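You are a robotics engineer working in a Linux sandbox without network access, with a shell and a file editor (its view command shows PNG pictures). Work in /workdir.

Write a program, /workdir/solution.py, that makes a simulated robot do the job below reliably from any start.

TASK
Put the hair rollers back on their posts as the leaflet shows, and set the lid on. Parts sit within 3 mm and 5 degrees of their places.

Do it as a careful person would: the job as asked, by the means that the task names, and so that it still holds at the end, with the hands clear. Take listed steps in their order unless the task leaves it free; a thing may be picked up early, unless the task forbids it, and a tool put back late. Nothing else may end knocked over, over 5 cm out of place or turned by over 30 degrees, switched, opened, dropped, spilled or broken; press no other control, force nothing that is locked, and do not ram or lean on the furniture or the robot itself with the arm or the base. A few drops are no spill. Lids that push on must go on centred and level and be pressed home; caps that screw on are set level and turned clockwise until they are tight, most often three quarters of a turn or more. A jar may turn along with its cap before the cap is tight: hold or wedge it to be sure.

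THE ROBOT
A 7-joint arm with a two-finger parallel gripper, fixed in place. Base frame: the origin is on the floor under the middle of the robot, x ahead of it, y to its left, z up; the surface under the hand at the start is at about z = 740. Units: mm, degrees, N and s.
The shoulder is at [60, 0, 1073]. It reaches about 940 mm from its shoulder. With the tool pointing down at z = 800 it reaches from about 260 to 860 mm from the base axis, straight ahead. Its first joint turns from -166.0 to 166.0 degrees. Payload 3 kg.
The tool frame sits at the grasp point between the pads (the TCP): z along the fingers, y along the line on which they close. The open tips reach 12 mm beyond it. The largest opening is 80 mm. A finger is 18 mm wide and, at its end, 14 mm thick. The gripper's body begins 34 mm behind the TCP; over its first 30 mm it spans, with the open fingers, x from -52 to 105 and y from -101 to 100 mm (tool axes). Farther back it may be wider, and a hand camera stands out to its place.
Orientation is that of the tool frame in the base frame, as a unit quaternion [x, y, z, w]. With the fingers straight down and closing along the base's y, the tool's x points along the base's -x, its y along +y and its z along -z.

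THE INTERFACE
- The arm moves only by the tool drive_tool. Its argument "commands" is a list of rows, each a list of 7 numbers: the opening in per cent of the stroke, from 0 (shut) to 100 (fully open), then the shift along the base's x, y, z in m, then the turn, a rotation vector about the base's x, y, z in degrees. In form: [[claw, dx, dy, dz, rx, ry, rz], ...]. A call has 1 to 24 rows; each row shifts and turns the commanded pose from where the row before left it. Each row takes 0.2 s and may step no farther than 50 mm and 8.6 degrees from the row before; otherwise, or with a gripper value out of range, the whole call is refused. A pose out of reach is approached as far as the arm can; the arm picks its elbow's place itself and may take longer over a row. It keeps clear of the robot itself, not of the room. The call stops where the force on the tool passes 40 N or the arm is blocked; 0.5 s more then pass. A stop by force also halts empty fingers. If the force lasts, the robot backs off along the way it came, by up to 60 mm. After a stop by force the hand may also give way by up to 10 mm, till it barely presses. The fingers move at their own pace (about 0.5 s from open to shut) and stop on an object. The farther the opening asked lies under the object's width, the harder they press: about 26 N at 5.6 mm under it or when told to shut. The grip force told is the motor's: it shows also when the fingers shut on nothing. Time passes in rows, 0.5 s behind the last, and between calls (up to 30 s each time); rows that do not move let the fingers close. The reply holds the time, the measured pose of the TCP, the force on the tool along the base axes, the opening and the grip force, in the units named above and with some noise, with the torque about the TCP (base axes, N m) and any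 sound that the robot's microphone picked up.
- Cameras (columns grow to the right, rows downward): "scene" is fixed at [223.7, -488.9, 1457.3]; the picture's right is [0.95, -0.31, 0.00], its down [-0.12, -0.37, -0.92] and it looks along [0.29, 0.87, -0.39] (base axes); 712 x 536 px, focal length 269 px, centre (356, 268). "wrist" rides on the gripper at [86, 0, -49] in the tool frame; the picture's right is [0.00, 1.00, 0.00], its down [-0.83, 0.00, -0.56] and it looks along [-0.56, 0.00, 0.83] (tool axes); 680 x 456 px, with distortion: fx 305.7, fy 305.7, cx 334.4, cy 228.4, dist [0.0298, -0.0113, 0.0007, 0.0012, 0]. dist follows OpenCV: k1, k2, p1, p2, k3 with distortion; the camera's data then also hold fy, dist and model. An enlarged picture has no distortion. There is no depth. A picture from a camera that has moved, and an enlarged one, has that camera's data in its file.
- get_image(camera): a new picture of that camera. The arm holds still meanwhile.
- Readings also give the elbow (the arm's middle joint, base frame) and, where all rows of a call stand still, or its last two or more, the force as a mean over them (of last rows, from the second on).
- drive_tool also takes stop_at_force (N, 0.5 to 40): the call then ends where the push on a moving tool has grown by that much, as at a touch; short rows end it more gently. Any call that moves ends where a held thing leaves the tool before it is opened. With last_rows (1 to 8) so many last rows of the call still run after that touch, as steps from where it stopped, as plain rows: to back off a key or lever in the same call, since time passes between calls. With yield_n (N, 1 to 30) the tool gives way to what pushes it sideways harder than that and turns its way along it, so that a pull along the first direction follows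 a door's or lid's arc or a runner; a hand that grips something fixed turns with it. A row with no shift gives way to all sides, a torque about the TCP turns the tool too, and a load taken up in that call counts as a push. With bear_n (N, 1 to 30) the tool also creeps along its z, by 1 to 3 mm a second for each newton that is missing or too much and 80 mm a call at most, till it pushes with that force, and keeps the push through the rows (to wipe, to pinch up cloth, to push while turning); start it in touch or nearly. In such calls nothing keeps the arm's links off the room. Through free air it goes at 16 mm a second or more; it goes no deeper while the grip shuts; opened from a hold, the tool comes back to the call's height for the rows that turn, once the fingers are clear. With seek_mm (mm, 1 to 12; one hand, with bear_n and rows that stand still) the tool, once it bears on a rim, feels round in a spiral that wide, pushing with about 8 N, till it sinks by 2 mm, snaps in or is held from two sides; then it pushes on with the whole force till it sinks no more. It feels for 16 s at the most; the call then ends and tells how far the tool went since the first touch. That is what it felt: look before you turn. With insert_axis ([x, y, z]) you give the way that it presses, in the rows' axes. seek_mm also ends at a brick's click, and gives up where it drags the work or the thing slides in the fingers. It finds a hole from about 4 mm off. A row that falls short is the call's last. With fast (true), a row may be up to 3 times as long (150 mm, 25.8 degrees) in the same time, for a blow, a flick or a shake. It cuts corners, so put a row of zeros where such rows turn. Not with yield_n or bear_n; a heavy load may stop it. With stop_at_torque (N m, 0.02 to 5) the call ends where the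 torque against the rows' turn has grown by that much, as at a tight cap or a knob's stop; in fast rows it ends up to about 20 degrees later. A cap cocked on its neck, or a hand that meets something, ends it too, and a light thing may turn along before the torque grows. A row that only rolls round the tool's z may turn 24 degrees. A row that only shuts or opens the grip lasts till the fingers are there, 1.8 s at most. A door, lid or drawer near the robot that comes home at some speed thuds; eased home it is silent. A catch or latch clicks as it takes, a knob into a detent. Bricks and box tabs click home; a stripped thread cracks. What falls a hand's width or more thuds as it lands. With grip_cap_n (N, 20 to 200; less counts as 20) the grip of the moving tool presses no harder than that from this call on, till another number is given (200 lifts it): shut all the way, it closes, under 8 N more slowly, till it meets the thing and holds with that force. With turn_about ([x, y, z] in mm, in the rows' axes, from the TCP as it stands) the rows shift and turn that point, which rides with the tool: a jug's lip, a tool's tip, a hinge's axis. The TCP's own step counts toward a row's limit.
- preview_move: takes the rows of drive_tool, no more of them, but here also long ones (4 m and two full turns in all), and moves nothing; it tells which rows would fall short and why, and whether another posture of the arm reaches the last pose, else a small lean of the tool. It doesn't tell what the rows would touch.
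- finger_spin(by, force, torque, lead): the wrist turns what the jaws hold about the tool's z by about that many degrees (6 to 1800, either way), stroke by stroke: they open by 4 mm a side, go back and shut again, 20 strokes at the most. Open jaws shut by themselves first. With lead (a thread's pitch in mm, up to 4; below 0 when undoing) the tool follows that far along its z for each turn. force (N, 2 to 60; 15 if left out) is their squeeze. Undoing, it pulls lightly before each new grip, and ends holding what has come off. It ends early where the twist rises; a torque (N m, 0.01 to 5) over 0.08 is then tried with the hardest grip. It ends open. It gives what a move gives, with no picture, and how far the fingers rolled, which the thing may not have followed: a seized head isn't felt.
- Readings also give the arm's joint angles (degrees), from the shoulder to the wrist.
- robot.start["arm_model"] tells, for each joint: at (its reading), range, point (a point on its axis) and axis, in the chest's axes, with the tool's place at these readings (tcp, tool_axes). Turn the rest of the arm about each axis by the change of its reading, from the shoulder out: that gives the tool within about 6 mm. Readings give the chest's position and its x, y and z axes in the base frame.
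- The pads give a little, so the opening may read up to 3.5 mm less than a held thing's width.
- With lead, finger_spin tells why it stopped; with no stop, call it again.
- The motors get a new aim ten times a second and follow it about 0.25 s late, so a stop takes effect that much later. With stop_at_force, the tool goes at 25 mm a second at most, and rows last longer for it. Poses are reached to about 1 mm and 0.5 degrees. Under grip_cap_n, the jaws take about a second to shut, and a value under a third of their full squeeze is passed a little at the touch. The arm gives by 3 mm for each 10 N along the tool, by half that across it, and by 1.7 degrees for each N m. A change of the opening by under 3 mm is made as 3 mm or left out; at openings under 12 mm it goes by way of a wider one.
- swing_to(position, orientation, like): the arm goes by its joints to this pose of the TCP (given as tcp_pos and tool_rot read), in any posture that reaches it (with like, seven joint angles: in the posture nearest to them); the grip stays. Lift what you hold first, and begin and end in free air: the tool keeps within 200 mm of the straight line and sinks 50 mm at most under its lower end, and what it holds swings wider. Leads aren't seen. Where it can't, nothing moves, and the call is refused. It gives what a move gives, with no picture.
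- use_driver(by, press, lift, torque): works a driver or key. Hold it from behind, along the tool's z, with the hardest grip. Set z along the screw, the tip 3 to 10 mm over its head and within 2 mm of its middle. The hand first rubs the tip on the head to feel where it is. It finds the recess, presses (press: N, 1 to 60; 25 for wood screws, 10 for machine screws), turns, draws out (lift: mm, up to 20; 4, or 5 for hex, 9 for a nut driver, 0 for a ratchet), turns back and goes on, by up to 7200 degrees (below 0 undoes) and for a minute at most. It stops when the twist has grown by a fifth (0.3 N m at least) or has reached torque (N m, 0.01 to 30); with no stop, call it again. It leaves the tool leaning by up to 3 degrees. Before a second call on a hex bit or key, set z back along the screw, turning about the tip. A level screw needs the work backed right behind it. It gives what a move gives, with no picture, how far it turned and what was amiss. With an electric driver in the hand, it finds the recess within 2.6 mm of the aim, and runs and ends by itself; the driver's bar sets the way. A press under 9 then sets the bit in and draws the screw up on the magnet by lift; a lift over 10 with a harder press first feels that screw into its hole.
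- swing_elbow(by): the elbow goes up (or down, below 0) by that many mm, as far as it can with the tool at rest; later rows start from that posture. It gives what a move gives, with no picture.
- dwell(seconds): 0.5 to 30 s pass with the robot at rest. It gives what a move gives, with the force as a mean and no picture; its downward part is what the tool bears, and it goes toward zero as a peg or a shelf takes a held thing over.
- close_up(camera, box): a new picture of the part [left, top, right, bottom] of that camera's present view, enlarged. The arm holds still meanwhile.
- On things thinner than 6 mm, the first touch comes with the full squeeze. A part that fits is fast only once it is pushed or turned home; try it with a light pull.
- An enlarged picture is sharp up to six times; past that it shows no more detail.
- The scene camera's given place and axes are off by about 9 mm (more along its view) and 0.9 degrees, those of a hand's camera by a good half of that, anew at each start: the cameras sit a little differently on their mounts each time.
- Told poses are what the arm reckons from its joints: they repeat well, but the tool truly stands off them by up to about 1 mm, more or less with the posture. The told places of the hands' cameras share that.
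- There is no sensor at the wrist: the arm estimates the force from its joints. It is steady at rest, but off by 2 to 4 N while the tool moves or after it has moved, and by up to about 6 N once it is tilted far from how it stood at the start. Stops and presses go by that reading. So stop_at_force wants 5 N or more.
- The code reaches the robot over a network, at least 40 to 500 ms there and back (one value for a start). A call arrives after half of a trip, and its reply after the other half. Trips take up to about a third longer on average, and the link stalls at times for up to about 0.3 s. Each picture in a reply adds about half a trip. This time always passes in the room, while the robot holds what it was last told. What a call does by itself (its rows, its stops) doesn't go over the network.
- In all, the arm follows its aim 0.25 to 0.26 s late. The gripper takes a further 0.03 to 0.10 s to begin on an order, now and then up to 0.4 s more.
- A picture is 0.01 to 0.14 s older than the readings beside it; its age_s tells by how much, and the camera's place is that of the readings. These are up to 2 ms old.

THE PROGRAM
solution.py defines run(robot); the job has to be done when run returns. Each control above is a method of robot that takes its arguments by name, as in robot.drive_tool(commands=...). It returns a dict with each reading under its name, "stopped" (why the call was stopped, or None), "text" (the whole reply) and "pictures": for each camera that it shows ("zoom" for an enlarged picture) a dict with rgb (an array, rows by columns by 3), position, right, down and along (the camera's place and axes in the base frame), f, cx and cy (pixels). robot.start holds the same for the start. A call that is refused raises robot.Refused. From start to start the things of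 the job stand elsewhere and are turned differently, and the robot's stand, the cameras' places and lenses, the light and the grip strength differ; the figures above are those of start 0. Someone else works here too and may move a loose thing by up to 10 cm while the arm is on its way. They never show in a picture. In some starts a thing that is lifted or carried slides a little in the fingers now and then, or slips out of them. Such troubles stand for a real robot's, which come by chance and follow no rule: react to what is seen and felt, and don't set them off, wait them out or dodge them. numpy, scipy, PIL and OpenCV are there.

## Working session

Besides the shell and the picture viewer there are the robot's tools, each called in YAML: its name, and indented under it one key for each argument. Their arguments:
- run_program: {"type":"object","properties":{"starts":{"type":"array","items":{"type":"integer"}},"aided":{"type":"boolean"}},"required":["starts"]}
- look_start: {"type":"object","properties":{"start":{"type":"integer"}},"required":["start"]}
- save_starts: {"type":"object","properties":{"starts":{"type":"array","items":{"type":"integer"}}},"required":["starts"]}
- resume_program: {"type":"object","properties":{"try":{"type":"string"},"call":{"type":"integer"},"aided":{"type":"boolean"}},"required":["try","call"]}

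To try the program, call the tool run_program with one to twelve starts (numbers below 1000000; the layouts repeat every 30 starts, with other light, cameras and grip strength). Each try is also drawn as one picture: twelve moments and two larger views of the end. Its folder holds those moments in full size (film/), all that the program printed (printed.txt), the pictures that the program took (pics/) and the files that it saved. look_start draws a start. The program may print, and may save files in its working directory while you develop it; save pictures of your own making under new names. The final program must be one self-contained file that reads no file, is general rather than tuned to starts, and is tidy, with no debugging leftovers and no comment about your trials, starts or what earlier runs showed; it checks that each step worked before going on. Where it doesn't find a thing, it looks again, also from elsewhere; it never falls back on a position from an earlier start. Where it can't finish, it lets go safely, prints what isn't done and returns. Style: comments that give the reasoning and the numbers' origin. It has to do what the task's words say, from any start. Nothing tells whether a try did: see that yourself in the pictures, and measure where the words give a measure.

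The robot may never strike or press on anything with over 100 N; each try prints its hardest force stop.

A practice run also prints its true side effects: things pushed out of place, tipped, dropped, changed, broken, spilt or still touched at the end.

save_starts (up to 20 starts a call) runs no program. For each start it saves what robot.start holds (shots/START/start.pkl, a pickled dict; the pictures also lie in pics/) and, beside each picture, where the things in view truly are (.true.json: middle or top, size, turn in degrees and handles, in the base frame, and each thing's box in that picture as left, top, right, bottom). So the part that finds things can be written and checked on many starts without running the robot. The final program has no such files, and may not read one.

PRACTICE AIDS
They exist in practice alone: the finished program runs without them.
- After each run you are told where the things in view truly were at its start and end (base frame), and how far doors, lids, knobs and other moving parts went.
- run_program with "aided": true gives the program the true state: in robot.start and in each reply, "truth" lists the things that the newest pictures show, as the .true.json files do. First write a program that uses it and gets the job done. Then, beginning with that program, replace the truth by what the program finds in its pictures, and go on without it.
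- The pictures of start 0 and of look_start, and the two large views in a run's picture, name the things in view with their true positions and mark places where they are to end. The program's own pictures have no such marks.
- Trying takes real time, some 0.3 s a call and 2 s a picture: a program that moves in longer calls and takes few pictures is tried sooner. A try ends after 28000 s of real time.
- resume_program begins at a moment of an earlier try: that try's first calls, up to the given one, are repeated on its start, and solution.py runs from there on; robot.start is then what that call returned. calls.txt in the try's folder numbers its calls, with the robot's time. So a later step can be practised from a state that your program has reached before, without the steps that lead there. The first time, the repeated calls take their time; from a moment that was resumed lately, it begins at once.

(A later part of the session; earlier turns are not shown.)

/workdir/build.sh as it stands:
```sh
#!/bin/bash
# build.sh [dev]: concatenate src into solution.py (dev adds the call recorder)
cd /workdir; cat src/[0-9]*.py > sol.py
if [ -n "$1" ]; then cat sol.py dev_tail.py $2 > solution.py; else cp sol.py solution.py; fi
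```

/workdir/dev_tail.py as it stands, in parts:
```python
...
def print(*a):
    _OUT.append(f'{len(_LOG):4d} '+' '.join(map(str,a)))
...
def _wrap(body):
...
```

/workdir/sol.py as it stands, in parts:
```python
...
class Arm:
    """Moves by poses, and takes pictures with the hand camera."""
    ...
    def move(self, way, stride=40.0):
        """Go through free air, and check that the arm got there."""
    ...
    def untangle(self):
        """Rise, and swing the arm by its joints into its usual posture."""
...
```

```bash
cd /workdir && cat > dev_untangle.py <<'EOF'
def _probe(robot):
    np.set_printoptions(suppress=True)
    robot.start=dict(robot.start)
    if 'wrist' not in robot.start.get('pictures',{}):
        robot.start['pictures']=robot.get_image(camera='wrist')['pictures']
    arm=Arm(robot); arm.claw=robot.start['gripper_width']/0.8
    _bi.print(arm.pose.round(), arm.joints)
    arm.untangle()
    _bi.print(arm.pose.round(), arm.joints)
    arm.move([np.r_[500,300,1000,30,0,0]])
    _bi.print(arm.pose.round(), arm.joints)
run=_wrap(_probe)
EOF
./build.sh dev dev_untangle.py; sed -n 400,408p runs/022_start122/calls.txt | cut -c1-200
```

```text
400 917.2 s drive_tool
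401 919.2 s drive_tool
402 919.3 s get_image
403 926.0 s drive_tool
404 927.0 s drive_tool
405 928.2 s drive_tool
406 929.2 s drive_tool
407 930.1 s drive_tool
408 931.1 s drive_tool
```

resume_program:
  try: "022_start122"
  call: 404

```text
start 122: the program ran to its end; ended at 935 s after 4 calls; force stops 0; side effects: none; picture: runs/023_start122/film.png
truly, at the start (base frame, mm): large hair roller middle [539.0, 210.0, 771.0], turned 102.0 degrees; large hair roller middle [468.0, 25.0, 771.0], turned 125.0 degrees; large hair roller middle [650.0, 178.0, 771.0], turned 92.0 degrees; large hair roller middle [801.0, 142.0, 771.0], turned 91.0 degrees; medium hair roller middle [589.0, 117.0, 771.0], turned 79.0 degrees; medium hair roller middle [696.0, 71.0, 771.0], turned 99.0 degrees; medium hair roller middle [795.0, 281.0, 771.0], turned 107.0 degrees; medium hair roller middle [832.0, 58.0, 755.0], turned 117.0 degrees; small hair roller middle [487.0, 133.0, 771.0], turned 55.0 degrees; small hair roller middle [481.0, 235.0, 771.0], turned 108.0 degrees; small hair roller middle [560.0, 58.0, 771.0], turned 10.0 degrees; small hair roller middle [638.0, 112.0, 771.0], turned 83.0 degrees; small hair roller middle [724.0, 172.0, 752.0], turned -19.0 degrees; clear lid middle [519.0, 613.0, 789.0], turned -1.0 degrees; pump spout middle [528.0, -232.0, 751.0], turned -15.0 degrees; screw collar middle [524.0, -152.0, 748.0], turned 90.0 degrees
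truly, at the end (base frame, mm): large hair roller middle [686.0, 353.0, 812.0], turned 124.0 degrees; large hair roller middle [686.0, 297.0, 812.0], turned 153.0 degrees; large hair roller middle [687.0, 464.0, 812.0], turned 107.0 degrees; large hair roller middle [686.0, 409.0, 812.0], turned 128.0 degrees; medium hair roller middle [632.0, 464.0, 812.0], turned 110.0 degrees; medium hair roller middle [414.0, 351.0, 755.0], turned -180.0 degrees; medium hair roller middle [633.0, 408.0, 812.0], turned 122.0 degrees; medium hair roller middle [385.0, 51.0, 771.0], turned 135.0 degrees; small hair roller middle [487.0, 133.0, 771.0], turned 55.0 degrees; small hair roller middle [481.0, 235.0, 771.0], turned 108.0 degrees; small hair roller middle [552.0, 41.0, 771.0], turned -11.0 degrees; small hair roller middle [638.0, 112.0, 771.0], turned 83.0 degrees; small hair roller middle [724.0, 172.0, 752.0], turned -19.0 degrees; clear lid middle [519.0, 613.0, 789.0], turned -1.0 degrees; roller heater middle [635.0, 380.0, 784.0], turned -90.0 degrees; white pump middle [618.0, -30.0, 812.0], turned 90.0 degrees
[384.  50. 927.  13.  -7.   0.] [100.4, -9.1, -86.6, 141.5, 163.8, -32.9, -166.7]
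[ 475.   63. 1093.    9.    0.    0.] [9.6, -23.2, -0.8, 139.5, -0.4, 63.7, 0.2]
[ 500.  300. 1001.   30.    0.   -0.] [21.5, 2.4, 13.0, 126.7, -0.9, 51.2, 5.2]
4 s;
```

```bash
cd /workdir && ./build.sh dev
```

```text
(no output)
```

run_program:
  starts: [38,41,135,137,138,140,149,150]

```text
start 38: the program ran to its end; ended at 1287 s after 607 calls; force stops 1, the hardest at 40 N; side effects: none; picture: runs/024_start38/film.png
truly, at the start (base frame, mm): large hair roller middle [438.0, 293.0, 771.0], turned 106.0 degrees; large hair roller middle [523.0, 83.0, 771.0], turned 83.0 degrees; large hair roller middle [654.0, 263.0, 771.0], turned 88.0 degrees; large hair roller middle [880.0, 217.0, 771.0], turned 73.0 degrees; medium hair roller middle [508.0, 264.0, 771.0], turned 106.0 degrees; medium hair roller middle [600.0, 183.0, 771.0], turned 87.0 degrees; medium hair roller middle [820.0, 228.0, 771.0], turned 78.0 degrees; medium hair roller middle [884.0, 140.0, 755.0], turned 95.0 degrees; small hair roller middle [360.0, 259.0, 771.0], turned 68.0 degrees; small hair roller middle [579.0, 244.0, 771.0], turned -107.0 degrees; small hair roller middle [645.0, 123.0, 771.0], turned 115.0 degrees; small hair roller middle [576.0, 136.0, 771.0], turned 76.0 degrees; small hair roller middle [728.0, 197.0, 752.0], turned -13.0 degrees; clear lid middle [644.0, 688.0, 789.0], turned -3.0 degrees; white pump middle [618.0, 20.0, 812.0], turned 90.0 degrees; screw collar middle [524.0, 30.0, 748.0], turned 90.0 degrees
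truly, at the end (base frame, mm): large hair roller middle [686.0, 514.0, 812.0], turned 137.0 degrees; large hair roller middle [686.0, 459.0, 812.0], turned 123.0 degrees; large hair roller middle [686.0, 402.0, 812.0], turned 65.0 degrees; large hair roller middle [685.0, 346.0, 812.0], turned 102.0 degrees; medium hair roller middle [633.0, 514.0, 812.0], turned 113.0 degrees; medium hair roller middle [633.0, 458.0, 812.0], turned 110.0 degrees; medium hair roller middle [633.0, 402.0, 812.0], turned -71.0 degrees; medium hair roller middle [632.0, 346.0, 812.0], turned 173.0 degrees; small hair roller middle [585.0, 431.0, 812.0], turned 121.0 degrees; small hair roller middle [585.0, 521.0, 812.0], turned -93.0 degrees; small hair roller middle [585.0, 385.0, 812.0], turned -146.0 degrees; small hair roller middle [585.0, 475.0, 812.0], turned -156.0 degrees; small hair roller middle [585.0, 340.0, 812.0], turned -180.0 degrees; clear lid middle [635.0, 431.0, 823.0], turned -90.0 degrees; roller heater middle [635.0, 430.0, 784.0], turned -90.0 degrees; screw collar middle [524.0, 30.0, 748.0], turned 90.0 degrees
1018 s;   77 Setback: the arm did not get where it was sent (stopped in row 5: |  197 Setback: the arm did not get where it was sent (stopped in row 8: |  251 Setback: the arm did not get where it was sent (stopped in row 4: |  552 Setback: the arm did not get where it was sent (stopped in row 4: |  571 Setback: the arm did not get where it was sent (stopped in row 3: |  607 Done: the rollers are on their posts and the lid is on.

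start 41: the program ran to its end; ended at 733 s after 322 calls; force stops 0; side effects: none; picture: runs/024_start41/film.png
truly, at the start (base frame, mm): large hair roller middle [549.0, 199.0, 771.0], turned 103.0 degrees; large hair roller middle [518.0, 73.0, 771.0], turned 59.0 degrees; large hair roller middle [769.0, 296.0, 771.0], turned 92.0 degrees; large hair roller middle [871.0, 172.0, 771.0], turned 69.0 degrees; medium hair roller middle [661.0, 207.0, 771.0], turned 73.0 degrees; medium hair roller middle [801.0, 122.0, 771.0], turned 93.0 degrees; medium hair roller middle [787.0, 189.0, 771.0], turned 61.0 degrees; medium hair roller middle [706.0, 38.0, 755.0], turned 94.0 degrees; small hair roller middle [428.0, 238.0, 771.0], turned 80.0 degrees; small hair roller middle [608.0, 195.0, 771.0], turned 85.0 degrees; small hair roller middle [582.0, 79.0, 771.0], turned 62.0 degrees; small hair roller middle [693.0, 96.0, 771.0], turned 88.0 degrees; small hair roller middle [719.0, 174.0, 752.0], turned -11.0 degrees; clear lid middle [640.0, 639.0, 789.0], turned -3.0 degrees; roller heater middle [635.0, 380.0, 784.0], turned -90.0 degrees
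truly, at the end (base frame, mm): large hair roller middle [686.0, 407.0, 812.0], turned 125.0 degrees; large hair roller middle [686.0, 351.0, 812.0], turned 96.0 degrees; large hair roller middle [687.0, 464.0, 812.0], turned 108.0 degrees; large hair roller middle [686.0, 296.0, 812.0], turned 69.0 degrees; medium hair roller middle [633.0, 352.0, 812.0], turned 50.0 degrees; medium hair roller middle [634.0, 408.0, 812.0], turned 122.0 degrees; medium hair roller middle [633.0, 463.0, 812.0], turned 84.0 degrees; medium hair roller middle [634.0, 296.0, 812.0], turned -179.0 degrees; small hair roller middle [586.0, 470.0, 812.0], turned 88.0 degrees; small hair roller middle [585.0, 425.0, 812.0], turned 159.0 degrees; small hair roller middle [586.0, 335.0, 812.0], turned 121.0 degrees; small hair roller middle [585.0, 379.0, 812.0], turned 149.0 degrees; small hair roller middle [586.0, 289.0, 812.0], turned -113.0 degrees; clear lid middle [635.0, 379.0, 823.0], turned 90.0 degrees; roller heater middle [635.0, 380.0, 784.0], turned -90.0 degrees; screw collar middle [524.0, -20.0, 748.0], turned 90.0 degrees
645 s;  322 Done: the rollers are on their posts and the lid is on.

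start 135: the program ran to its end; ended at 888 s after 360 calls; force stops 0; side effects: none; picture: runs/024_start135/film.png
truly, at the start (base frame, mm): large hair roller middle [436.0, 323.0, 771.0], turned 73.0 degrees; large hair roller middle [416.0, 229.0, 771.0], turned 102.0 degrees; large hair roller middle [674.0, 292.0, 771.0], turned 88.0 degrees; large hair roller middle [783.0, 360.0, 771.0], turned 106.0 degrees; medium hair roller middle [509.0, 294.0, 771.0], turned 83.0 degrees; medium hair roller middle [587.0, 248.0, 771.0], turned 93.0 degrees; medium hair roller middle [774.0, 431.0, 771.0], turned 107.0 degrees; medium hair roller middle [751.0, 172.0, 755.0], turned 61.0 degrees; small hair roller middle [542.0, 231.0, 771.0], turned 83.0 degrees; small hair roller middle [493.0, 350.0, 771.0], turned 61.0 degrees; small hair roller middle [601.0, 199.0, 771.0], turned 68.0 degrees; small hair roller middle [782.0, 237.0, 771.0], turned 88.0 degrees; small hair roller middle [729.0, 268.0, 752.0], turned 1.0 degrees; clear lid middle [573.0, 741.0, 789.0], turned 3.0 degrees; roller heater middle [635.0, 480.0, 784.0], turned -90.0 degrees
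truly, at the end (base frame, mm): large hair roller middle [686.0, 396.0, 812.0], turned 81.0 degrees; large hair roller middle [686.0, 452.0, 812.0], turned 117.0 degrees; large hair roller middle [687.0, 508.0, 812.0], turned 96.0 degrees; large hair roller middle [686.0, 564.0, 812.0], turned 144.0 degrees; medium hair roller middle [633.0, 563.0, 812.0], turned 73.0 degrees; medium hair roller middle [633.0, 508.0, 812.0], turned 74.0 degrees; medium hair roller middle [633.0, 452.0, 812.0], turned -125.0 degrees; medium hair roller middle [633.0, 396.0, 812.0], turned -179.0 degrees; small hair roller middle [585.0, 526.0, 812.0], turned 174.0 degrees; small hair roller middle [585.0, 569.0, 812.0], turned 62.0 degrees; small hair roller middle [585.0, 436.0, 812.0], turned 81.0 degrees; small hair roller middle [585.0, 480.0, 812.0], turned 162.0 degrees; small hair roller middle [585.0, 391.0, 812.0], turned -171.0 degrees; clear lid middle [635.0, 481.0, 823.0], turned -90.0 degrees; roller heater middle [635.0, 480.0, 784.0], turned -90.0 degrees; screw collar middle [524.0, 80.0, 748.0], turned 90.0 degrees
745 s;  304 Setback: the finger tips did not find the lid's top |  360 Done: the rollers are on their posts and the lid is on.

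start 137: the program ran to its end; ended at 763 s after 331 calls; force stops 0; side effects: none; picture: runs/024_start137/film.png
truly, at the start (base frame, mm): large hair roller middle [227.0, 457.0, 771.0], turned -154.0 degrees; large hair roller middle [365.0, 441.0, 771.0], turned -145.0 degrees; large hair roller middle [253.0, 666.0, 771.0], turned 168.0 degrees; large hair roller middle [323.0, 781.0, 771.0], turned -158.0 degrees; medium hair roller middle [250.0, 548.0, 771.0], turned -148.0 degrees; medium hair roller middle [427.0, 654.0, 771.0], turned -172.0 degrees; medium hair roller middle [156.0, 799.0, 771.0], turned -163.0 degrees; medium hair roller middle [403.0, 761.0, 755.0], turned -173.0 degrees; small hair roller middle [328.0, 573.0, 771.0], turned 142.0 degrees; small hair roller middle [135.0, 478.0, 771.0], turned 170.0 degrees; small hair roller middle [400.0, 502.0, 771.0], turned 168.0 degrees; small hair roller middle [317.0, 665.0, 771.0], turned -145.0 degrees; small hair roller middle [290.0, 721.0, 752.0], turned 81.0 degrees; clear lid middle [-185.0, 633.0, 789.0], turned 80.0 degrees; screw collar middle [470.0, 524.0, 748.0], turned 180.0 degrees; screw collar middle [536.0, 524.0, 748.0], turned 180.0 degrees
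truly, at the end (base frame, mm): large hair roller middle [-13.0, 687.0, 812.0], turned -132.0 degrees; large hair roller middle [42.0, 686.0, 812.0], turned -63.0 degrees; large hair roller middle [98.0, 686.0, 812.0], turned 160.0 degrees; large hair roller middle [154.0, 686.0, 812.0], turned 173.0 degrees; medium hair roller middle [-14.0, 634.0, 812.0], turned -140.0 degrees; medium hair roller middle [99.0, 633.0, 812.0], turned -58.0 degrees; medium hair roller middle [43.0, 633.0, 812.0], turned -157.0 degrees; medium hair roller middle [155.0, 633.0, 812.0], turned -122.0 degrees; small hair roller middle [70.0, 585.0, 812.0], turned 72.0 degrees; small hair roller middle [-19.0, 585.0, 812.0], turned 177.0 degrees; small hair roller middle [115.0, 586.0, 812.0], turned -110.0 degrees; small hair roller middle [25.0, 586.0, 812.0], turned -169.0 degrees; small hair roller middle [161.0, 585.0, 812.0], turned -173.0 degrees; clear lid middle [70.0, 636.0, 823.0], turned 0.0 degrees; roller heater middle [70.0, 635.0, 784.0], turned 0.0 degrees; screw collar middle [470.0, 524.0, 748.0], turned 180.0 degrees
678 s;  331 Done: the rollers are on their posts and the lid is on.

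start 138: the program ran to its end; ended at 1141 s after 472 calls; force stops 0; side effects: none; picture: runs/024_start138/film.png
truly, at the start (base frame, mm): large hair roller middle [412.0, 202.0, 771.0], turned 103.0 degrees; large hair roller middle [431.0, 93.0, 771.0], turned 69.0 degrees; large hair roller middle [671.0, 140.0, 771.0], turned 85.0 degrees; large hair roller middle [789.0, 86.0, 771.0], turned 110.0 degrees; medium hair roller middle [606.0, 62.0, 771.0], turned 105.0 degrees; medium hair roller middle [679.0, -15.0, 771.0], turned 58.0 degrees; medium hair roller middle [778.0, 217.0, 771.0], turned -90.0 degrees; medium hair roller middle [878.0, 109.0, 755.0], turned 64.0 degrees; small hair roller middle [519.0, 51.0, 771.0], turned 121.0 degrees; small hair roller middle [474.0, 175.0, 771.0], turned 99.0 degrees; small hair roller middle [623.0, -22.0, 771.0], turned 82.0 degrees; small hair roller middle [669.0, 86.0, 771.0], turned 91.0 degrees; small hair roller middle [732.0, 133.0, 752.0], turned 10.0 degrees; clear lid middle [578.0, 590.0, 789.0], turned 9.0 degrees; roller heater middle [635.0, 330.0, 784.0], turned -90.0 degrees
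truly, at the end (base frame, mm): large hair roller middle [687.0, 414.0, 812.0], turned 101.0 degrees; large hair roller middle [687.0, 246.0, 812.0], turned 107.0 degrees; large hair roller middle [686.0, 303.0, 812.0], turned 92.0 degrees; large hair roller middle [686.0, 358.0, 812.0], turned 148.0 degrees; medium hair roller middle [633.0, 413.0, 812.0], turned 135.0 degrees; medium hair roller middle [633.0, 302.0, 812.0], turned 179.0 degrees; medium hair roller middle [633.0, 358.0, 812.0], turned -68.0 degrees; medium hair roller middle [633.0, 247.0, 812.0], turned 149.0 degrees; small hair roller middle [585.0, 330.0, 812.0], turned -157.0 degrees; small hair roller middle [584.0, 420.0, 812.0], turned 113.0 degrees; small hair roller middle [585.0, 284.0, 812.0], turned -161.0 degrees; small hair roller middle [585.0, 375.0, 812.0], turned -167.0 degrees; small hair roller middle [586.0, 240.0, 812.0], turned -99.0 degrees; clear lid middle [635.0, 329.0, 823.0], turned 90.0 degrees; roller heater middle [635.0, 330.0, 784.0], turned -90.0 degrees; screw collar middle [524.0, -70.0, 748.0], turned 90.0 degrees
931 s;   25 Setback: the arm did not get where it was sent (stopped in row 5: |   99 Setback: the fingers closed to 0.0 mm, on a part that is 37 mm wi |  217 Setback: the fingers closed to 64.8 mm, on a part that is 62 mm w |  255 Setback: the fingers closed to 64.6 mm, on a part that is 62 mm w |  472 Done: the rollers are on their posts and the lid is on.

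start 140: the program ran to its end; ended at 708 s after 312 calls; force stops 0; side effects: none; picture: runs/024_start140/film.png
truly, at the start (base frame, mm): large hair roller middle [414.0, 267.0, 771.0], turned 105.0 degrees; large hair roller middle [498.0, 25.0, 771.0], turned 57.0 degrees; large hair roller middle [659.0, 161.0, 771.0], turned 97.0 degrees; large hair roller middle [908.0, 131.0, 771.0], turned 57.0 degrees; medium hair roller middle [502.0, 185.0, 771.0], turned 112.0 degrees; medium hair roller middle [697.0, 15.0, 771.0], turned 61.0 degrees; medium hair roller middle [801.0, 153.0, 771.0], turned -13.0 degrees; medium hair roller middle [792.0, 45.0, 755.0], turned 124.0 degrees; small hair roller middle [457.0, 101.0, 771.0], turned -111.0 degrees; small hair roller middle [606.0, 167.0, 771.0], turned 71.0 degrees; small hair roller middle [607.0, 89.0, 771.0], turned 87.0 degrees; small hair roller middle [638.0, 42.0, 771.0], turned 63.0 degrees; small hair roller middle [718.0, 126.0, 752.0], turned -20.0 degrees; clear lid middle [656.0, 603.0, 789.0], turned -1.0 degrees; roller heater middle [635.0, 330.0, 784.0], turned -90.0 degrees; white pump middle [618.0, -80.0, 812.0], turned 90.0 degrees
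truly, at the end (base frame, mm): large hair roller middle [687.0, 414.0, 812.0], turned 98.0 degrees; large hair roller middle [687.0, 358.0, 812.0], turned 116.0 degrees; large hair roller middle [687.0, 302.0, 812.0], turned -166.0 degrees; large hair roller middle [686.0, 246.0, 812.0], turned 125.0 degrees; medium hair roller middle [634.0, 414.0, 812.0], turned 126.0 degrees; medium hair roller middle [633.0, 301.0, 812.0], turned 167.0 degrees; medium hair roller middle [633.0, 358.0, 812.0], turned 9.0 degrees; medium hair roller middle [634.0, 246.0, 812.0], turned -174.0 degrees; small hair roller middle [585.0, 421.0, 812.0], turned -89.0 degrees; small hair roller middle [585.0, 284.0, 812.0], turned 64.0 degrees; small hair roller middle [585.0, 375.0, 812.0], turned -172.0 degrees; small hair roller middle [586.0, 330.0, 812.0], turned 116.0 degrees; small hair roller middle [585.0, 240.0, 812.0], turned -76.0 degrees; clear lid middle [635.0, 329.0, 823.0], turned -90.0 degrees; roller heater middle [635.0, 330.0, 784.0], turned -90.0 degrees; screw collar middle [524.0, -70.0, 748.0], turned 90.0 degrees
663 s;  312 Done: the rollers are on their posts and the lid is on.

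start 149: the program ran to its end; ended at 714 s after 333 calls; force stops 0; side effects: none; picture: runs/024_start149/film.png
truly, at the start (base frame, mm): large hair roller middle [514.0, 163.0, 771.0], turned 120.0 degrees; large hair roller middle [453.0, 92.0, 771.0], turned 120.0 degrees; large hair roller middle [772.0, 242.0, 771.0], turned 74.0 degrees; large hair roller middle [836.0, 62.0, 771.0], turned 98.0 degrees; medium hair roller middle [650.0, 148.0, 771.0], turned 68.0 degrees; medium hair roller middle [672.0, -19.0, 771.0], turned 88.0 degrees; medium hair roller middle [778.0, 168.0, 771.0], turned 110.0 degrees; medium hair roller middle [743.0, -23.0, 755.0], turned 100.0 degrees; small hair roller middle [527.0, 50.0, 771.0], turned 134.0 degrees; small hair roller middle [572.0, 105.0, 771.0], turned 90.0 degrees; small hair roller middle [492.0, 1.0, 771.0], turned 85.0 degrees; small hair roller middle [615.0, 73.0, 771.0], turned 104.0 degrees; small hair roller middle [717.0, 105.0, 752.0], turned 12.0 degrees; clear lid middle [682.0, 567.0, 789.0], turned 0.0 degrees; white pump middle [618.0, -80.0, 812.0], turned 90.0 degrees
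truly, at the end (base frame, mm): large hair roller middle [686.0, 357.0, 812.0], turned 142.0 degrees; large hair roller middle [686.0, 414.0, 812.0], turned 136.0 degrees; large hair roller middle [687.0, 302.0, 812.0], turned 105.0 degrees; large hair roller middle [686.0, 246.0, 812.0], turned 135.0 degrees; medium hair roller middle [634.0, 358.0, 812.0], turned 53.0 degrees; medium hair roller middle [633.0, 303.0, 812.0], turned -151.0 degrees; medium hair roller middle [634.0, 414.0, 812.0], turned 134.0 degrees; medium hair roller middle [633.0, 246.0, 812.0], turned -137.0 degrees; small hair roller middle [585.0, 330.0, 812.0], turned -143.0 degrees; small hair roller middle [585.0, 284.0, 812.0], turned 125.0 degrees; small hair roller middle [585.0, 375.0, 812.0], turned -162.0 degrees; small hair roller middle [585.0, 420.0, 812.0], turned 135.0 degrees; small hair roller middle [585.0, 239.0, 812.0], turned -171.0 degrees; clear lid middle [636.0, 330.0, 823.0], turned -90.0 degrees; roller heater middle [635.0, 330.0, 784.0], turned -90.0 degrees; screw collar middle [524.0, -70.0, 748.0], turned 90.0 degrees
655 s;  333 Done: the rollers are on their posts and the lid is on.

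start 150: the program ran to its end; ended at 785 s after 354 calls; force stops 0; side effects: none; picture: runs/024_start150/film.png
truly, at the start (base frame, mm): large hair roller middle [431.0, 187.0, 771.0], turned 70.0 degrees; large hair roller middle [421.0, 106.0, 771.0], turned 81.0 degrees; large hair roller middle [783.0, 251.0, 771.0], turned 91.0 degrees; large hair roller middle [919.0, 133.0, 771.0], turned 117.0 degrees; medium hair roller middle [527.0, 161.0, 771.0], turned 72.0 degrees; medium hair roller middle [697.0, -3.0, 771.0], turned 77.0 degrees; medium hair roller middle [785.0, 188.0, 771.0], turned 118.0 degrees; medium hair roller middle [846.0, 86.0, 755.0], turned 80.0 degrees; small hair roller middle [510.0, 76.0, 771.0], turned 99.0 degrees; small hair roller middle [664.0, 161.0, 771.0], turned 93.0 degrees; small hair roller middle [559.0, 87.0, 771.0], turned 99.0 degrees; small hair roller middle [674.0, 109.0, 771.0], turned 59.0 degrees; small hair roller middle [732.0, 81.0, 752.0], turned -18.0 degrees; clear lid middle [536.0, 593.0, 789.0], turned 6.0 degrees; roller heater middle [635.0, 330.0, 784.0], turned -90.0 degrees
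truly, at the end (base frame, mm): large hair roller middle [686.0, 414.0, 812.0], turned 67.0 degrees; large hair roller middle [686.0, 302.0, 812.0], turned 119.0 degrees; large hair roller middle [687.0, 358.0, 812.0], turned 107.0 degrees; large hair roller middle [687.0, 245.0, 812.0], turned 169.0 degrees; medium hair roller middle [633.0, 358.0, 812.0], turned 87.0 degrees; medium hair roller middle [634.0, 302.0, 812.0], turned -171.0 degrees; medium hair roller middle [634.0, 414.0, 812.0], turned 142.0 degrees; medium hair roller middle [634.0, 246.0, 812.0], turned -173.0 degrees; small hair roller middle [585.0, 419.0, 812.0], turned 129.0 degrees; small hair roller middle [586.0, 285.0, 812.0], turned 70.0 degrees; small hair roller middle [586.0, 375.0, 812.0], turned -156.0 degrees; small hair roller middle [586.0, 330.0, 812.0], turned 179.0 degrees; small hair roller middle [585.0, 241.0, 812.0], turned -171.0 degrees; clear lid middle [635.0, 329.0, 823.0], turned 90.0 degrees; roller heater middle [635.0, 330.0, 784.0], turned -90.0 degrees; screw collar middle [524.0, -70.0, 748.0], turned 90.0 degrees
695 s;  354 Done: the rollers are on their posts and the lid is on.
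```

```bash
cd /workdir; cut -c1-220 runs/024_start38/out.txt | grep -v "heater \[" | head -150
```

```text
  16   refit [-4.6  0.5 -0. ] 0.1 0.91
  16 posts [np.float32(9.4), np.float32(3.8)] [635.2 430.4 740. ] [ 3.16 -2.63 -4.07 -0.23 -0.19 -0.15] 0.05282854664910315
  34   refit [ 0.   0.1 -0. ] 0.0 0.91
  42   anyhow small [728.  197.6 752.2] [-0.22 -0.98 -0.  ] 0.99 1.0
  49   anyhow small [360.4 258.8 770.9] [0.01 0.   1.  ] 0.97 0.96
  56   anyhow medium [883.7 140.4 755.2] [1.   0.09 0.02] 1.0 1.0
  58   stock [] [('s', [728.0, 198.0, 752.0], [-0.2, -1.0, -0.0], True), ('s', [360.0, 259.0, 771.0], [0.0, 0.0, 1.0], True), ('m', [884.0, 140.0, 755.0], [1.0, 0.1, 0.0], True)] 13
  60  take large [438. 293. 771.] [0. 0. 1.] True [438. 293. 794.   8. -10.   0.] 2
  66   load 37.3 foot [ 0.9 -0.  -0.4] top [-0.2 -0.  -0.2] 0.97
  68   mount 0 [686. 514. 836.  38. -10.   0.] 1.7
  73  take large [524.  83. 771.] [0. 0. 1.] True [524.  83. 794.   8.   0.   0.] 0
  77    [stopped: stopped in row 5: the held thing left the tool; the commanded pose is now the measured one]
  77 Setback: the arm did not get where it was sent (stopped in row 5: the held thing left the tool; the commanded pose is now the measured one)
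  94   refit [-0.1  0.2  0. ] 0.1 0.88
 102   anyhow large [519.2  88.8 771.1] [ 0.01 -0.    1.  ] 0.91 0.97
 109   anyhow small [727.9 197.6 752.2] [0.22 0.98 0.01] 0.98 0.99
 116   anyhow small [360.2 258.8 771. ] [ 0.01 -0.    1.  ] 0.97 0.96
 122   anyhow medium [883.6 140.2 755.5] [1.   0.09 0.02] 0.99 1.0
 124   stock [0] [('l', [519.0, 89.0, 771.0], [0.0, -0.0, 1.0], True), ('s', [728.0, 198.0, 752.0], [-0.2, -1.0, -0.0], True), ('s', [360.0, 259.0, 771.0], [0.0, -0.0, 1.0], True), ('m', [884.0, 140.0, 755.0], [1.0, 0.1,
 126  take large [519.  89. 771.] [ 0. -0.  1.] True [520.  89. 794.   7.   0.   0.] 0
 132   load 37.3 foot [0.5 0.1 0.3] top [-0.1  0.1  0.3] 0.94
 134   mount 1 [686. 458. 834.  45.  -0.  -0.] 2.6
 140  take large [654. 263. 771.] [0. 0. 1.] True [654. 263. 794.  68.   0.   0.] 1
 146   load 38.0 foot [ 1.8  0.  -0. ] top [-0.3  0.   0. ] 0.93
 148   mount 2 [686. 403. 835.  45.  -0.   0.] 2.2
 153  take large [881. 216. 771.] [0. 0. 1.] True [881. 216. 794.  22. -20.   0.] 9
 159   load 38.0 foot [ 1.1  0.  -0.3] top [-0.1  0.   0.1] 0.91
 161   mount 3 [686. 345. 835.  53. -20.   0.] 1.6
 166  take medium [508. 264. 771.] [0. 0. 1.] True [508. 264. 794.  30.   0.   0.] 0
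 172   load 31.0 foot [ 1.4  0.  -0.2] top [-0.2  0.  -0.2] 1.0
 174   mount 4 [634. 514. 835.  37.   0.   0.] 2.1
 179  take medium [600. 183. 771.] [0. 0. 1.] True [600. 183. 794.  15.   0.   0.] 0
 185   load 30.4 foot [ 1.8 -0.1 -0.2] top [-0.2 -0.1 -0.1] 1.0
 187   mount 5 [633. 458. 835.  38.   0.   0.] 2.1
 192  take medium [820. 228. 771.] [0. 0. 1.] True [820. 228. 794.  15. -10.   0.] 2
 197    [stopped: stopped in row 8: the held thing left the tool; the commanded pose is now the measured one]
 197 Setback: the arm did not get where it was sent (stopped in row 8: the held thing left the tool; the commanded pose is now the measured one)
 214   refit [ 0.3  0.5 -0. ] 0.0 0.77
 222   anyhow small [727.9 197.5 752.2] [0.22 0.98 0.01] 0.97 1.0
 229   anyhow medium [681.2 233.5 755.6] [0.55 0.83 0.03] 1.0 1.0
 236   anyhow small [360.2 258.7 771. ] [0.01 0.   1.  ] 0.93 0.96
 242   anyhow medium [883.6 140.4 755.4] [1.   0.09 0.04] 0.98 1.0
 244   stock [0, 1, 2, 3, 4, 5] [('s', [728.0, 198.0, 752.0], [-0.2, -1.0, -0.0], True), ('m', [681.0, 233.0, 756.0], [0.6, 0.8, 0.0], True), ('s', [360.0, 259.0, 771.0], [0.0, 0.0, 1.0], True), ('m', [884.0, 140.0, 755.
 246  take medium [681. 233. 756.] [0.6 0.8 0. ] True [675. 223. 755.  56.  10.   0.] 4
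 251    [stopped: stopped in row 4: the held thing left the tool; the commanded pose is now the measured one]
 251 Setback: the arm did not get where it was sent (stopped in row 4: the held thing left the tool; the commanded pose is now the measured one)
 268   refit [ 0.  -0.1 -0. ] -0.1 0.78
 276   anyhow small [727.8 197.5 752.4] [0.22 0.98 0.01] 0.98 1.0
 283   anyhow medium [678.3 181.6 755.3] [-0.29 -0.96 -0.03] 0.9 0.97
 292   anyhow medium [883.5 140.5 755.4] [1.   0.09 0.03] 0.98 1.0
 294   stray small [372. 256. 752.]
 301   anyhow small [360.2 258.8 771.2] [0. 0. 1.] 0.92 0.94
 301   stock [0, 1, 2, 3, 4, 5] [('s', [728.0, 197.0, 752.0], [-0.2, -1.0, -0.0], True), ('m', [678.0, 182.0, 755.0], [0.3, 1.0, 0.0], True), ('m', [884.0, 140.0, 755.0], [1.0, 0.1, 0.0], True), ('s', [360.0, 259.0, 771.
 303  take medium [678. 182. 755.] [0.3 1.  0. ] True [672. 160. 755.  73.   0.   0.] 3
 309   load 31.0 foot [ 0.5 -0.   0.5] top [ 0.7 -0.  -3.2] 0.88
 312   load 31.0 foot [ 0.  -0.  -0.1] top [-0.  -0.   0.6] 0.85
 313   down [415. 378. 756.  90.   5.   0.] 5.8 [415.8 400.6 758.5] [ 0.  1. -0.]
 323   anyhow medium [415.8 400.2 755.5] [0.02 1.   0.02] 1.0 0.97
 326  take medium [884. 140. 755.] [1.  0.1 0. ] True [884. 140. 755.   5. -20.   0.] 4
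 332   load 31.4 foot [ 1.3  0.  -1.5] top [1.9 0.  0.3] 1.0
 336   load 31.4 foot [ 0.6  0.  -0.6] top [0.8 0.  0. ] 0.88
 337   down [415. 551. 756. 135. -19.   0.] 3.2 [415.3 551.1 756. ] [-0.71  0.71  0.  ]
 347   anyhow medium [414.5 551.3 756. ] [-0.71  0.7   0.  ] 0.95 0.8
 353  take medium [416. 400. 755.] [0. 1. 0.] True [416. 421. 757.  89.  45.   0.] 5
 359   load 31.7 foot [ 1.5  0.1 -0.7] top [0.2 0.1 0.6] 1.0
 362   load 31.4 foot [ 0.4  0.1 -0.1] top [0.1 0.1 0.2] 0.98
 363   down [386. 429. 792. 105. -44.   0.] 3.6 [385.  431.3 771.6] [0. 0. 1.]
 368  take medium [385. 431. 771.] [0. 0. 1.] True [385. 431. 794.  52.   0.   0.] 0
 374   load 30.7 foot [ 1.8 -0.  -0.5] top [-0.3 -0.  -0.4] 0.96
 376   mount 6 [633. 402. 835.  38.  -0.   0.] 1.8
 382  take medium [414. 551. 756.] [-0.7  0.7  0. ] True [400. 566. 757. 135.  45.   0.] 6
 388   load 31.7 foot [ 0.6  0.1 -0.2] top [0.2 0.1 0.2] 1.0
 391   load 31.7 foot [-0.6  0.   0.7] top [ 0.1  0.  -0.1] 1.0
 392   down [385. 610. 792. 105. -45.  -0.] 3.0 [385.3 610.7 771. ] [ 0. -0.  1.]
 397  take medium [385. 612. 771.] [0. 0. 1.] True [385. 612. 794.  60.   0.   0.] 0
 403   load 31.4 foot [ 1.9  0.  -0.5] top [-0.3  0.  -0.5] 0.97
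 405   mount 7 [633. 346. 835.  38.   0.   0.] 1.6
 410  take small [579. 244. 771.] [0. 0. 1.] True [579. 244. 794.  22.   0.   0.] 1
 416   load 25.7 foot [ 0.6  0.1 -0.1] top [-0.1  0.  -0.1] 0.99
 418   mount 8 [585. 520. 835.  37.   0.  -0.] 2.0
 423  take small [576. 136. 771.] [0. 0. 1.] True [576. 136. 794. -15.   0.   0.] 2
 430   load 26.1 foot [ 0.5 -0.  -0.1] top [-0.1 -0.  -0.1] 0.79
 432   mount 9 [586. 475. 835. 112.   0.   0.] 1.8
 437  take small [360. 259. 771.] [0. 0. 1.] True [360. 259. 794.  38.   0.   0.] 2
 443   load 25.4 foot [0.4 0.  0.1] top [-0.1  0.   0.1] 0.94
 445   mount 10 [585. 431. 835.  90.  -0.  -0.] 2.1
 452  take small [644. 123. 771.] [0. 0. 1.] True [644. 123. 794. -53.   0.   0.] 1
 459   load 25.7 foot [ 0.2  0.  -0. ] top [-0.  0. -0.] 0.96
 461    [stopped: stopped in row 12: the force on the tool passed its limit at 40 N (the readings are from a]
 461   mount 11 [585. 385. 835.  46.  -0.   0.] 1.8
 466  take small [728. 197. 752.] [-0.2 -1.  -0. ] True [728. 197. 756.  77.   0.   0.] 2
 472   load 24.8 foot [ 0.5 -0.   0.6] top [ 0.5 -0.  -0.6] 0.73
 476   load 24.8 foot [-0.1  0.  -0.8] top [-0.2  0.   0.8] 0.73
 477   down [686. 160. 757. -45.   1.   0.] 2.2 [685.9 160.5 752.1] [-0.71  0.71 -0.  ]
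 487   anyhow small [685.9 161.3 752.5] [-0.71  0.71  0.01] 1.0 0.99
 489  take small [686. 161. 753.] [-0.7  0.7  0. ] True [671. 176. 756. 135.  45.   0.] 7
 495   load 25.4 foot [0.7 0.2 0.1] top [0.4 0.2 0.5] 1.0
 499   load 25.4 foot [-0.8  0.1  1.6] top [0.6 0.1 0.2] 0.98
 500   down [654. 188. 791.  60. -45.   0.] 3.5 [656.2 190.2 771.5] [-0.01 -0.01  1.  ]
 505  take small [656. 190. 771.] [0. 0. 1.] True [656. 190. 794.  15.   0.   0.] 1
 511   load 25.7 foot [ 0.8  0.  -0.1] top [-0.1  0.  -0.1] 0.99
 513   mount 12 [585. 340. 835.  45.  -0.  -0.] 1.6
 520   refit [-0.3  0.2 -0. ] 0.0 0.55
 528  lid at [257.3  -8.9 -33. ] [-92.8  -0.   -0. ]
 528  drag [559. 680. 831. 233.  20.   0.] [-180.  -15.   -0.]
 531   touch 8.511503277605355 [-1.   0.8  0.7]
 532   dragged [-173.4   -8.6    0.4   -0.1    0.9   -0.1] [ 4.5  1.3 18.3]
 544  lid at [248.1 164.6 -33.2] [-92.5  -0.   -0. ]
 547  lid [-0.2  0.2  0. ] 1.0 [471. 678. 834.  -3.  -8.  -0.]
 552    [stopped: stopped in row 4: the held thing left the tool; the commanded pose is now the measured one]
 552 Setback: the arm did not get where it was sent (stopped in row 4: the held thing left the tool; the commanded pose is now the measured one)
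 563  lid at [265.7 160.7 -33. ] [80.8  0.   0. ]
 566  lid [0.3 0.3 0. ] 1.0 [475. 696. 834.  -9. -14.  -0.]
 571    [stopped: stopped in row 3: the held thing left the tool; the commanded pose is now the measured one]
 571 Setback: the arm did not get where it was sent (stopped in row 3: the held thing left the tool; the commanded pose is now the measured one)
 582  lid at [260.8 157.3 -32.9] [85.1  0.   0. ]
 584  lid [-0.1 -0.2 -0. ] 1.0 [478. 691. 835. 175.  24.   0.]
 590   in hand [-0.3  0.4 -0.1] [ 0.  0. -0.] 0.85
 592   set [635.  430.1 867.3  89.7  23.9   0.1] 14.0 [-0.5 -0.3 14.   0.2  0.1  0.1] [-1.6  3.3 -3.5]
 593   in hand [ 0.1  0.2 -0.2] [ 0. -0. -0.] 0.88
 595   set [635.1 430.  867.5  89.7  23.9   0.1] 0.9 [ 0.4 -0.   0.9  0.  -0.  -0. ] [1.5 1.9 2.4]
 606  lid at [ 0.4 -0.5  1. ] [-0.5 -0.   0. ]
 607 Done: the rollers are on their posts and the lid is on.
```

```bash
cd /workdir && cut -c1-220 runs/024_start138/out.txt | grep -v "heater \[" | head -90; echo; tail -22 runs/024_start135/out.txt | cut -c1-200
```

```text
  16   refit [10.5  2.9 -0. ] -0.1 0.9
  16 posts [np.float32(8.8), np.float32(3.7)] [634.7 330.3 740.1] [ 4.89  4.16  9.9  -0.42 -0.32 -0.07] 0.11485326866402265
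  21  take large [412. 203. 771.] [0. 0. 1.] True [412. 203. 794.  30.   0.   0.] 0
  25    [stopped: stopped in row 5: the held thing left the tool; the commanded pose is now the measured one]
  25 Setback: the arm did not get where it was sent (stopped in row 5: the held thing left the tool; the commanded pose is now the measured one)
  42   refit [ 0.1  0.2 -0. ] -0.0 0.92
  50   anyhow large [410.5 202.9 771. ] [0.02 0.01 1.  ] 0.87 0.98
  57   anyhow small [732.5 133.3 752. ] [-0.17  0.99  0.  ] 0.97 0.97
  66   anyhow medium [878.1 109.1 755.2] [ 0.9  -0.44  0.  ] 0.97 1.0
  68   stock [] [('l', [411.0, 203.0, 771.0], [0.0, 0.0, 1.0], True), ('s', [732.0, 133.0, 752.0], [0.2, -1.0, -0.0], True), ('m', [878.0, 109.0, 755.0], [0.9, -0.4, 0.0], True)] 13
  70  take large [411. 203. 771.] [0. 0. 1.] True [411. 203. 794.  30.   0.   0.] 0
  76   load 36.0 foot [0.5 0.  0.2] top [-0.1  0.   0.2] 1.0
  78   mount 0 [686. 414. 835.  30.  -2.  -0.] 2.0
  83  take large [789.  87. 771.] [0. 0. 1.] True [789.  87. 794.   8.   0.   0.] 0
  89   load 37.0 foot [0.5 0.1 0.3] top [-0.1  0.1  0.3] 0.88
  91   mount 1 [686. 358. 836.  45.   0.  -0.] 1.9
  96  take large [671. 140. 771.] [0. 0. 1.] True [671. 140. 794.  38.   0.   0.] 0
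  99 Setback: the fingers closed to 0.0 mm, on a part that is 37 mm wide
 116   refit [ 0.   0.3 -0. ] 0.1 0.86
 124   anyhow large [592.5 126.4 771.2] [0.02 0.   1.  ] 0.88 0.97
 131   anyhow small [732.4 133.2 752.1] [-0.17  0.99  0.01] 0.96 0.97
 140   anyhow medium [878.  109.1 755.3] [-0.9   0.44 -0.02] 0.98 1.0
 142   stock [0, 1] [('l', [593.0, 126.0, 771.0], [0.0, 0.0, 1.0], True), ('s', [732.0, 133.0, 752.0], [0.2, -1.0, -0.0], True), ('m', [878.0, 109.0, 755.0], [0.9, -0.4, 0.0], True)] 11
 144  take large [593. 126. 771.] [0. 0. 1.] True [593. 127. 794.  38.   0.   0.] 0
 150   load 37.7 foot [0.4 0.  0.1] top [-0.1  0.   0.1] 0.9
 152   mount 2 [686. 303. 836.  45.  -1.  -0.] 2.1
 158  take large [431.  93. 771.] [0. 0. 1.] True [431.  93. 794.  15.  10.   0.] 2
 164   load 37.9 foot [1.3 0.  0.2] top [-0.2  0.  -0. ] 0.82
 166   mount 3 [686. 247. 836.  53.  10.   0.] 2.0
 171  take medium [606.  62. 771.] [0. 0. 1.] True [606.  62. 794.   8.   0.   0.] 0
 177   load 31.7 foot [ 1.1  0.  -0. ] top [-0.2  0.  -0. ] 1.0
 179   mount 4 [633. 414. 835.  38.   0.  -0.] 1.8
 185  take medium [778. 218. 771.] [0. 0. 1.] True [778. 218. 794.  15.   0.   0.] 0
 191   load 31.0 foot [1.2 0.1 0.1] top [-0.2  0.1  0.1] 1.0
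 193   mount 5 [634. 359. 835.  37.   0.  -0.] 2.0
 199  take medium [679. -15. 771.] [0. 0. 1.] True [679. -15. 794. -82. -10.   0.] 7
 206   load 30.7 foot [ 1.2 -0.1 -0.2] top [-0.2 -0.1  0.1] 0.88
 208   mount 6 [633. 302. 835.  37. -10.   0.] 2.1
 214  take medium [878. 109. 755.] [ 0.9 -0.4  0. ] True [878. 109. 759.  56. -30.   0.] 15
 217 Setback: the fingers closed to 64.8 mm, on a part that is 62 mm wide
 234   refit [-0.1 -0.1  0. ] 0.0 0.75
 242   anyhow small [732.3 133.3 752.2] [-0.17  0.99 -0.01] 0.98 0.98
 250   anyhow medium [878.1 108.9 755.2] [-0.9   0.44 -0.01] 0.99 1.0
 250   stock [0, 1, 2, 3, 4, 5, 6] [('s', [732.0, 133.0, 752.0], [0.2, -1.0, 0.0], True), ('m', [878.0, 109.0, 755.0], [0.9, -0.4, 0.0], True)] 6
 252  take medium [878. 109. 755.] [ 0.9 -0.4  0. ] True [878. 109. 759.  56. -30.   0.] 15
 255 Setback: the fingers closed to 64.6 mm, on a part that is 62 mm wide
 272   refit [ 0.  -0.1 -0. ] -0.0 0.76
 280   anyhow small [732.3 133.3 752.2] [ 0.17 -0.99 -0.01] 0.99 0.98
 292   anyhow medium [877.4 109.4 755.3] [ 0.89 -0.45  0.  ] 0.99 1.0
 292   stock [0, 1, 2, 3, 4, 5, 6] [('s', [732.0, 133.0, 752.0], [0.2, -1.0, -0.0], True), ('m', [877.0, 109.0, 755.0], [0.9, -0.4, 0.0], True)] 6
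 294  take medium [877. 109. 755.] [ 0.9 -0.4  0. ] True [877. 109. 759.  63. -30.   0.] 15
 300   load 61.9 foot [0.2 0.1 0.1] top [0.2 0.1 0.1] 0.98
 303   load 61.9 foot [0.2 0.1 0.1] top [0.2 0.1 0.1] 1.0
 304   down [414. 302. 759. 113.   0.   0.] 2.6 [415.1 301.1 755.6] [ 0.92  0.38 -0.  ]
 314   anyhow medium [414.  302.9 755.3] [0.93 0.38 0.01] 0.99 1.0
 320  take medium [414. 303. 755.] [0.9 0.4 0. ] True [433. 311. 757.  22.  45.   0.] 5
 326   load 31.4 foot [ 0.5  0.  -0.8] top [-0.3  0.  -0. ] 0.82
 330   load 31.4 foot [ 0.3  0.  -1. ] top [-0.5  0.  -0.2] 0.79
 331   down [385. 329. 792. 105. -44.  -0.] 2.5 [384.9 330.9 770.6] [0. 0. 1.]
 336  take medium [385. 331. 771.] [0. 0. 1.] True [385. 331. 794.  45.   0.   0.] 0
 342   load 31.2 foot [ 0.8  0.1 -0.1] top [-0.1  0.1 -0.1] 0.99
 344   mount 7 [632. 246. 836.  38.  -0.   0.] 1.7
 349  take small [473. 175. 771.] [0. 0. 1.] True [473. 175. 794.  22.   0.   0.] 1
 355   load 25.2 foot [ 0.4  0.1 -0. ] top [-0.1  0.1 -0. ] 1.0
 357   mount 8 [585. 420. 836.  37.   0.   0.] 1.7
 362  take small [669.  86. 771.] [0. 0. 1.] True [669.  86. 794.   7.   0.   0.] 1
 369   load 24.0 foot [11.5 -0.1  0.1] top [-1.5 -0.1  1.6] 0.42
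 371   mount 9 [584. 376. 835. 113.  -0.  -0.] 18.6
 377  take small [519.  51. 771.] [0. 0. 1.] True [519.  51. 794.   7.   0.   0.] 1
 383   load 25.2 foot [ 0.5 -0.   0.1] top [-0.1 -0.   0.1] 0.89
 385   mount 10 [585. 329. 835.  90.   0.   0.] 1.7
 391  take small [623. -22. 771.] [0. 0. 1.] True [623. -22. 794. -68. -20.   0.] 6
 398   load 25.2 foot [ 0.6  0.  -0.2] top [-0.1  0.   0.1] 0.98
 400   mount 11 [584. 285. 835.  52. -20.  -0.] 2.0
 406  take small [732. 133. 752.] [ 0.2 -1.  -0. ] True [736. 113. 757. -80.  41.   0.] 9
 412   load 25.2 foot [0.  0.1 1.6] top [1.  0.1 0.5] 1.0
 417   load 25.2 foot [-0.7  0.1  2.2] top [1.  0.1 0.3] 0.98
 418   down [658.  87. 791. 135. -50.   0.] 3.6 [654.2  90.2 771.7] [0. 0. 1.]
 424  take small [654.  90. 771.] [0. 0. 1.] True [654.  90. 794.   8.   0.   0.] 1
 430   load 24.7 foot [0.2 0.  0.2] top [-0.   0.   0.2] 0.96
 432   mount 12 [585. 240. 834.  45.   0.   0.] 1.7
 439   refit [-0.3  0.1  0. ] -0.0 0.57
 447  lid at [260.2  56.8 -34. ] [-80.6   0.   -0. ]
 449  lid [ 0.3 -0.1  0. ] 0.96 [578. 590. 834.   9.   0.  -0.]
 455   in hand [0.  0.2 0.3] [-0.  0.  0.] 0.86
 457   set [634.5 330.1 867.2  90.1  -0.2   0.1] 15.1 [-0.2  0.2 15.1  0.4  0.3  0.2] [ 0.8  0.7 -1.8]
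 458   in hand [0. 0. 0.] [-0.  0.  0.] 0.79
 460   set [634.5 330.1 867.1  90.1  -0.2   0.1] 0.1 [ 0.5 -0.5  0.1 -0.3 -0.2 -0.1] [ 0.4 -2.6  1.7]
 471  lid at [-0.5 -0.   0.6] [-0.3 -0.  -0. ]
 472 Done: the rollers are on their posts and the lid is on.

 273   down [594. 235. 792.  75. -45.   0.] 3.6 [594.5 239.7 771.5] [-0. -0.  1.]
 278  take small [595. 239. 771.] [0. 0. 1.] True [595. 239. 794.  22.   0.   0.] 1
 284   load 24.9 foot [ 0.4 -0.   0.2] top [-0.1 -0.   0.2] 0.99
 284   heater [0.  0.2 0. ] 0.82
 286   mount 12 [585. 390. 834.  45.  -0.   0.] 1.9
 293   refit [-0.3 -0.   0. ] -0.0 0.6
 301  lid at [260.8  61.6 -33.3] [-86.8  -0.    0. ]
 301  drag [491. 723. 830. 225.  20.   0.] [-140.  -30.   -0.]
 304   touch 1.367331685442053 [-2.5 -0.7  0.9]
 304 Setback: the finger tips did not find the lid's top
 317  lid at [233.4  -0.6 -33.1] [-87.3  -0.    0. ]
 317  drag [551. 713. 830. 232.  30.   0.] [-180.    0.   -0.]
 320   touch 9.204670268873201 [-2.8 -0.3  0.4]
 321   dragged [-171.7    7.4    1.2   -0.2    0.8    0.1] [ 1.9  0.9 17.9]
 334  lid at [238.6 170.  -33. ] [-87.2  -0.    0. ]
 336  lid [ 0.2  0.4 -0. ] 1.0 [465. 719. 834. 183.  16.  -0.]
 343   in hand [ 0.1  0.1 -0. ] [-0.  0. -0.] 0.89
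 345   set [634.9 480.3 868.   90.1  16.1   0.3] 13.8 [-0.1 -0.6 13.8 -0.1  0.1 -0.1] [0.2 0.8 0.2]
 346   in hand [-0.2 -0.  -0.3] [-0.  0. -0.] 0.76
 348   set [635.  480.2 868.3  90.1  16.2   0.3] 0.4 [ 0.6  0.9  0.4 -0.  -0.1 -0.1] [0.2 0.6 6.5]
 359  lid at [ 0.9 -0.4  0.9] [0.2 0.  0. ]
 360 Done: the rollers are on their posts and the lid is on.
```

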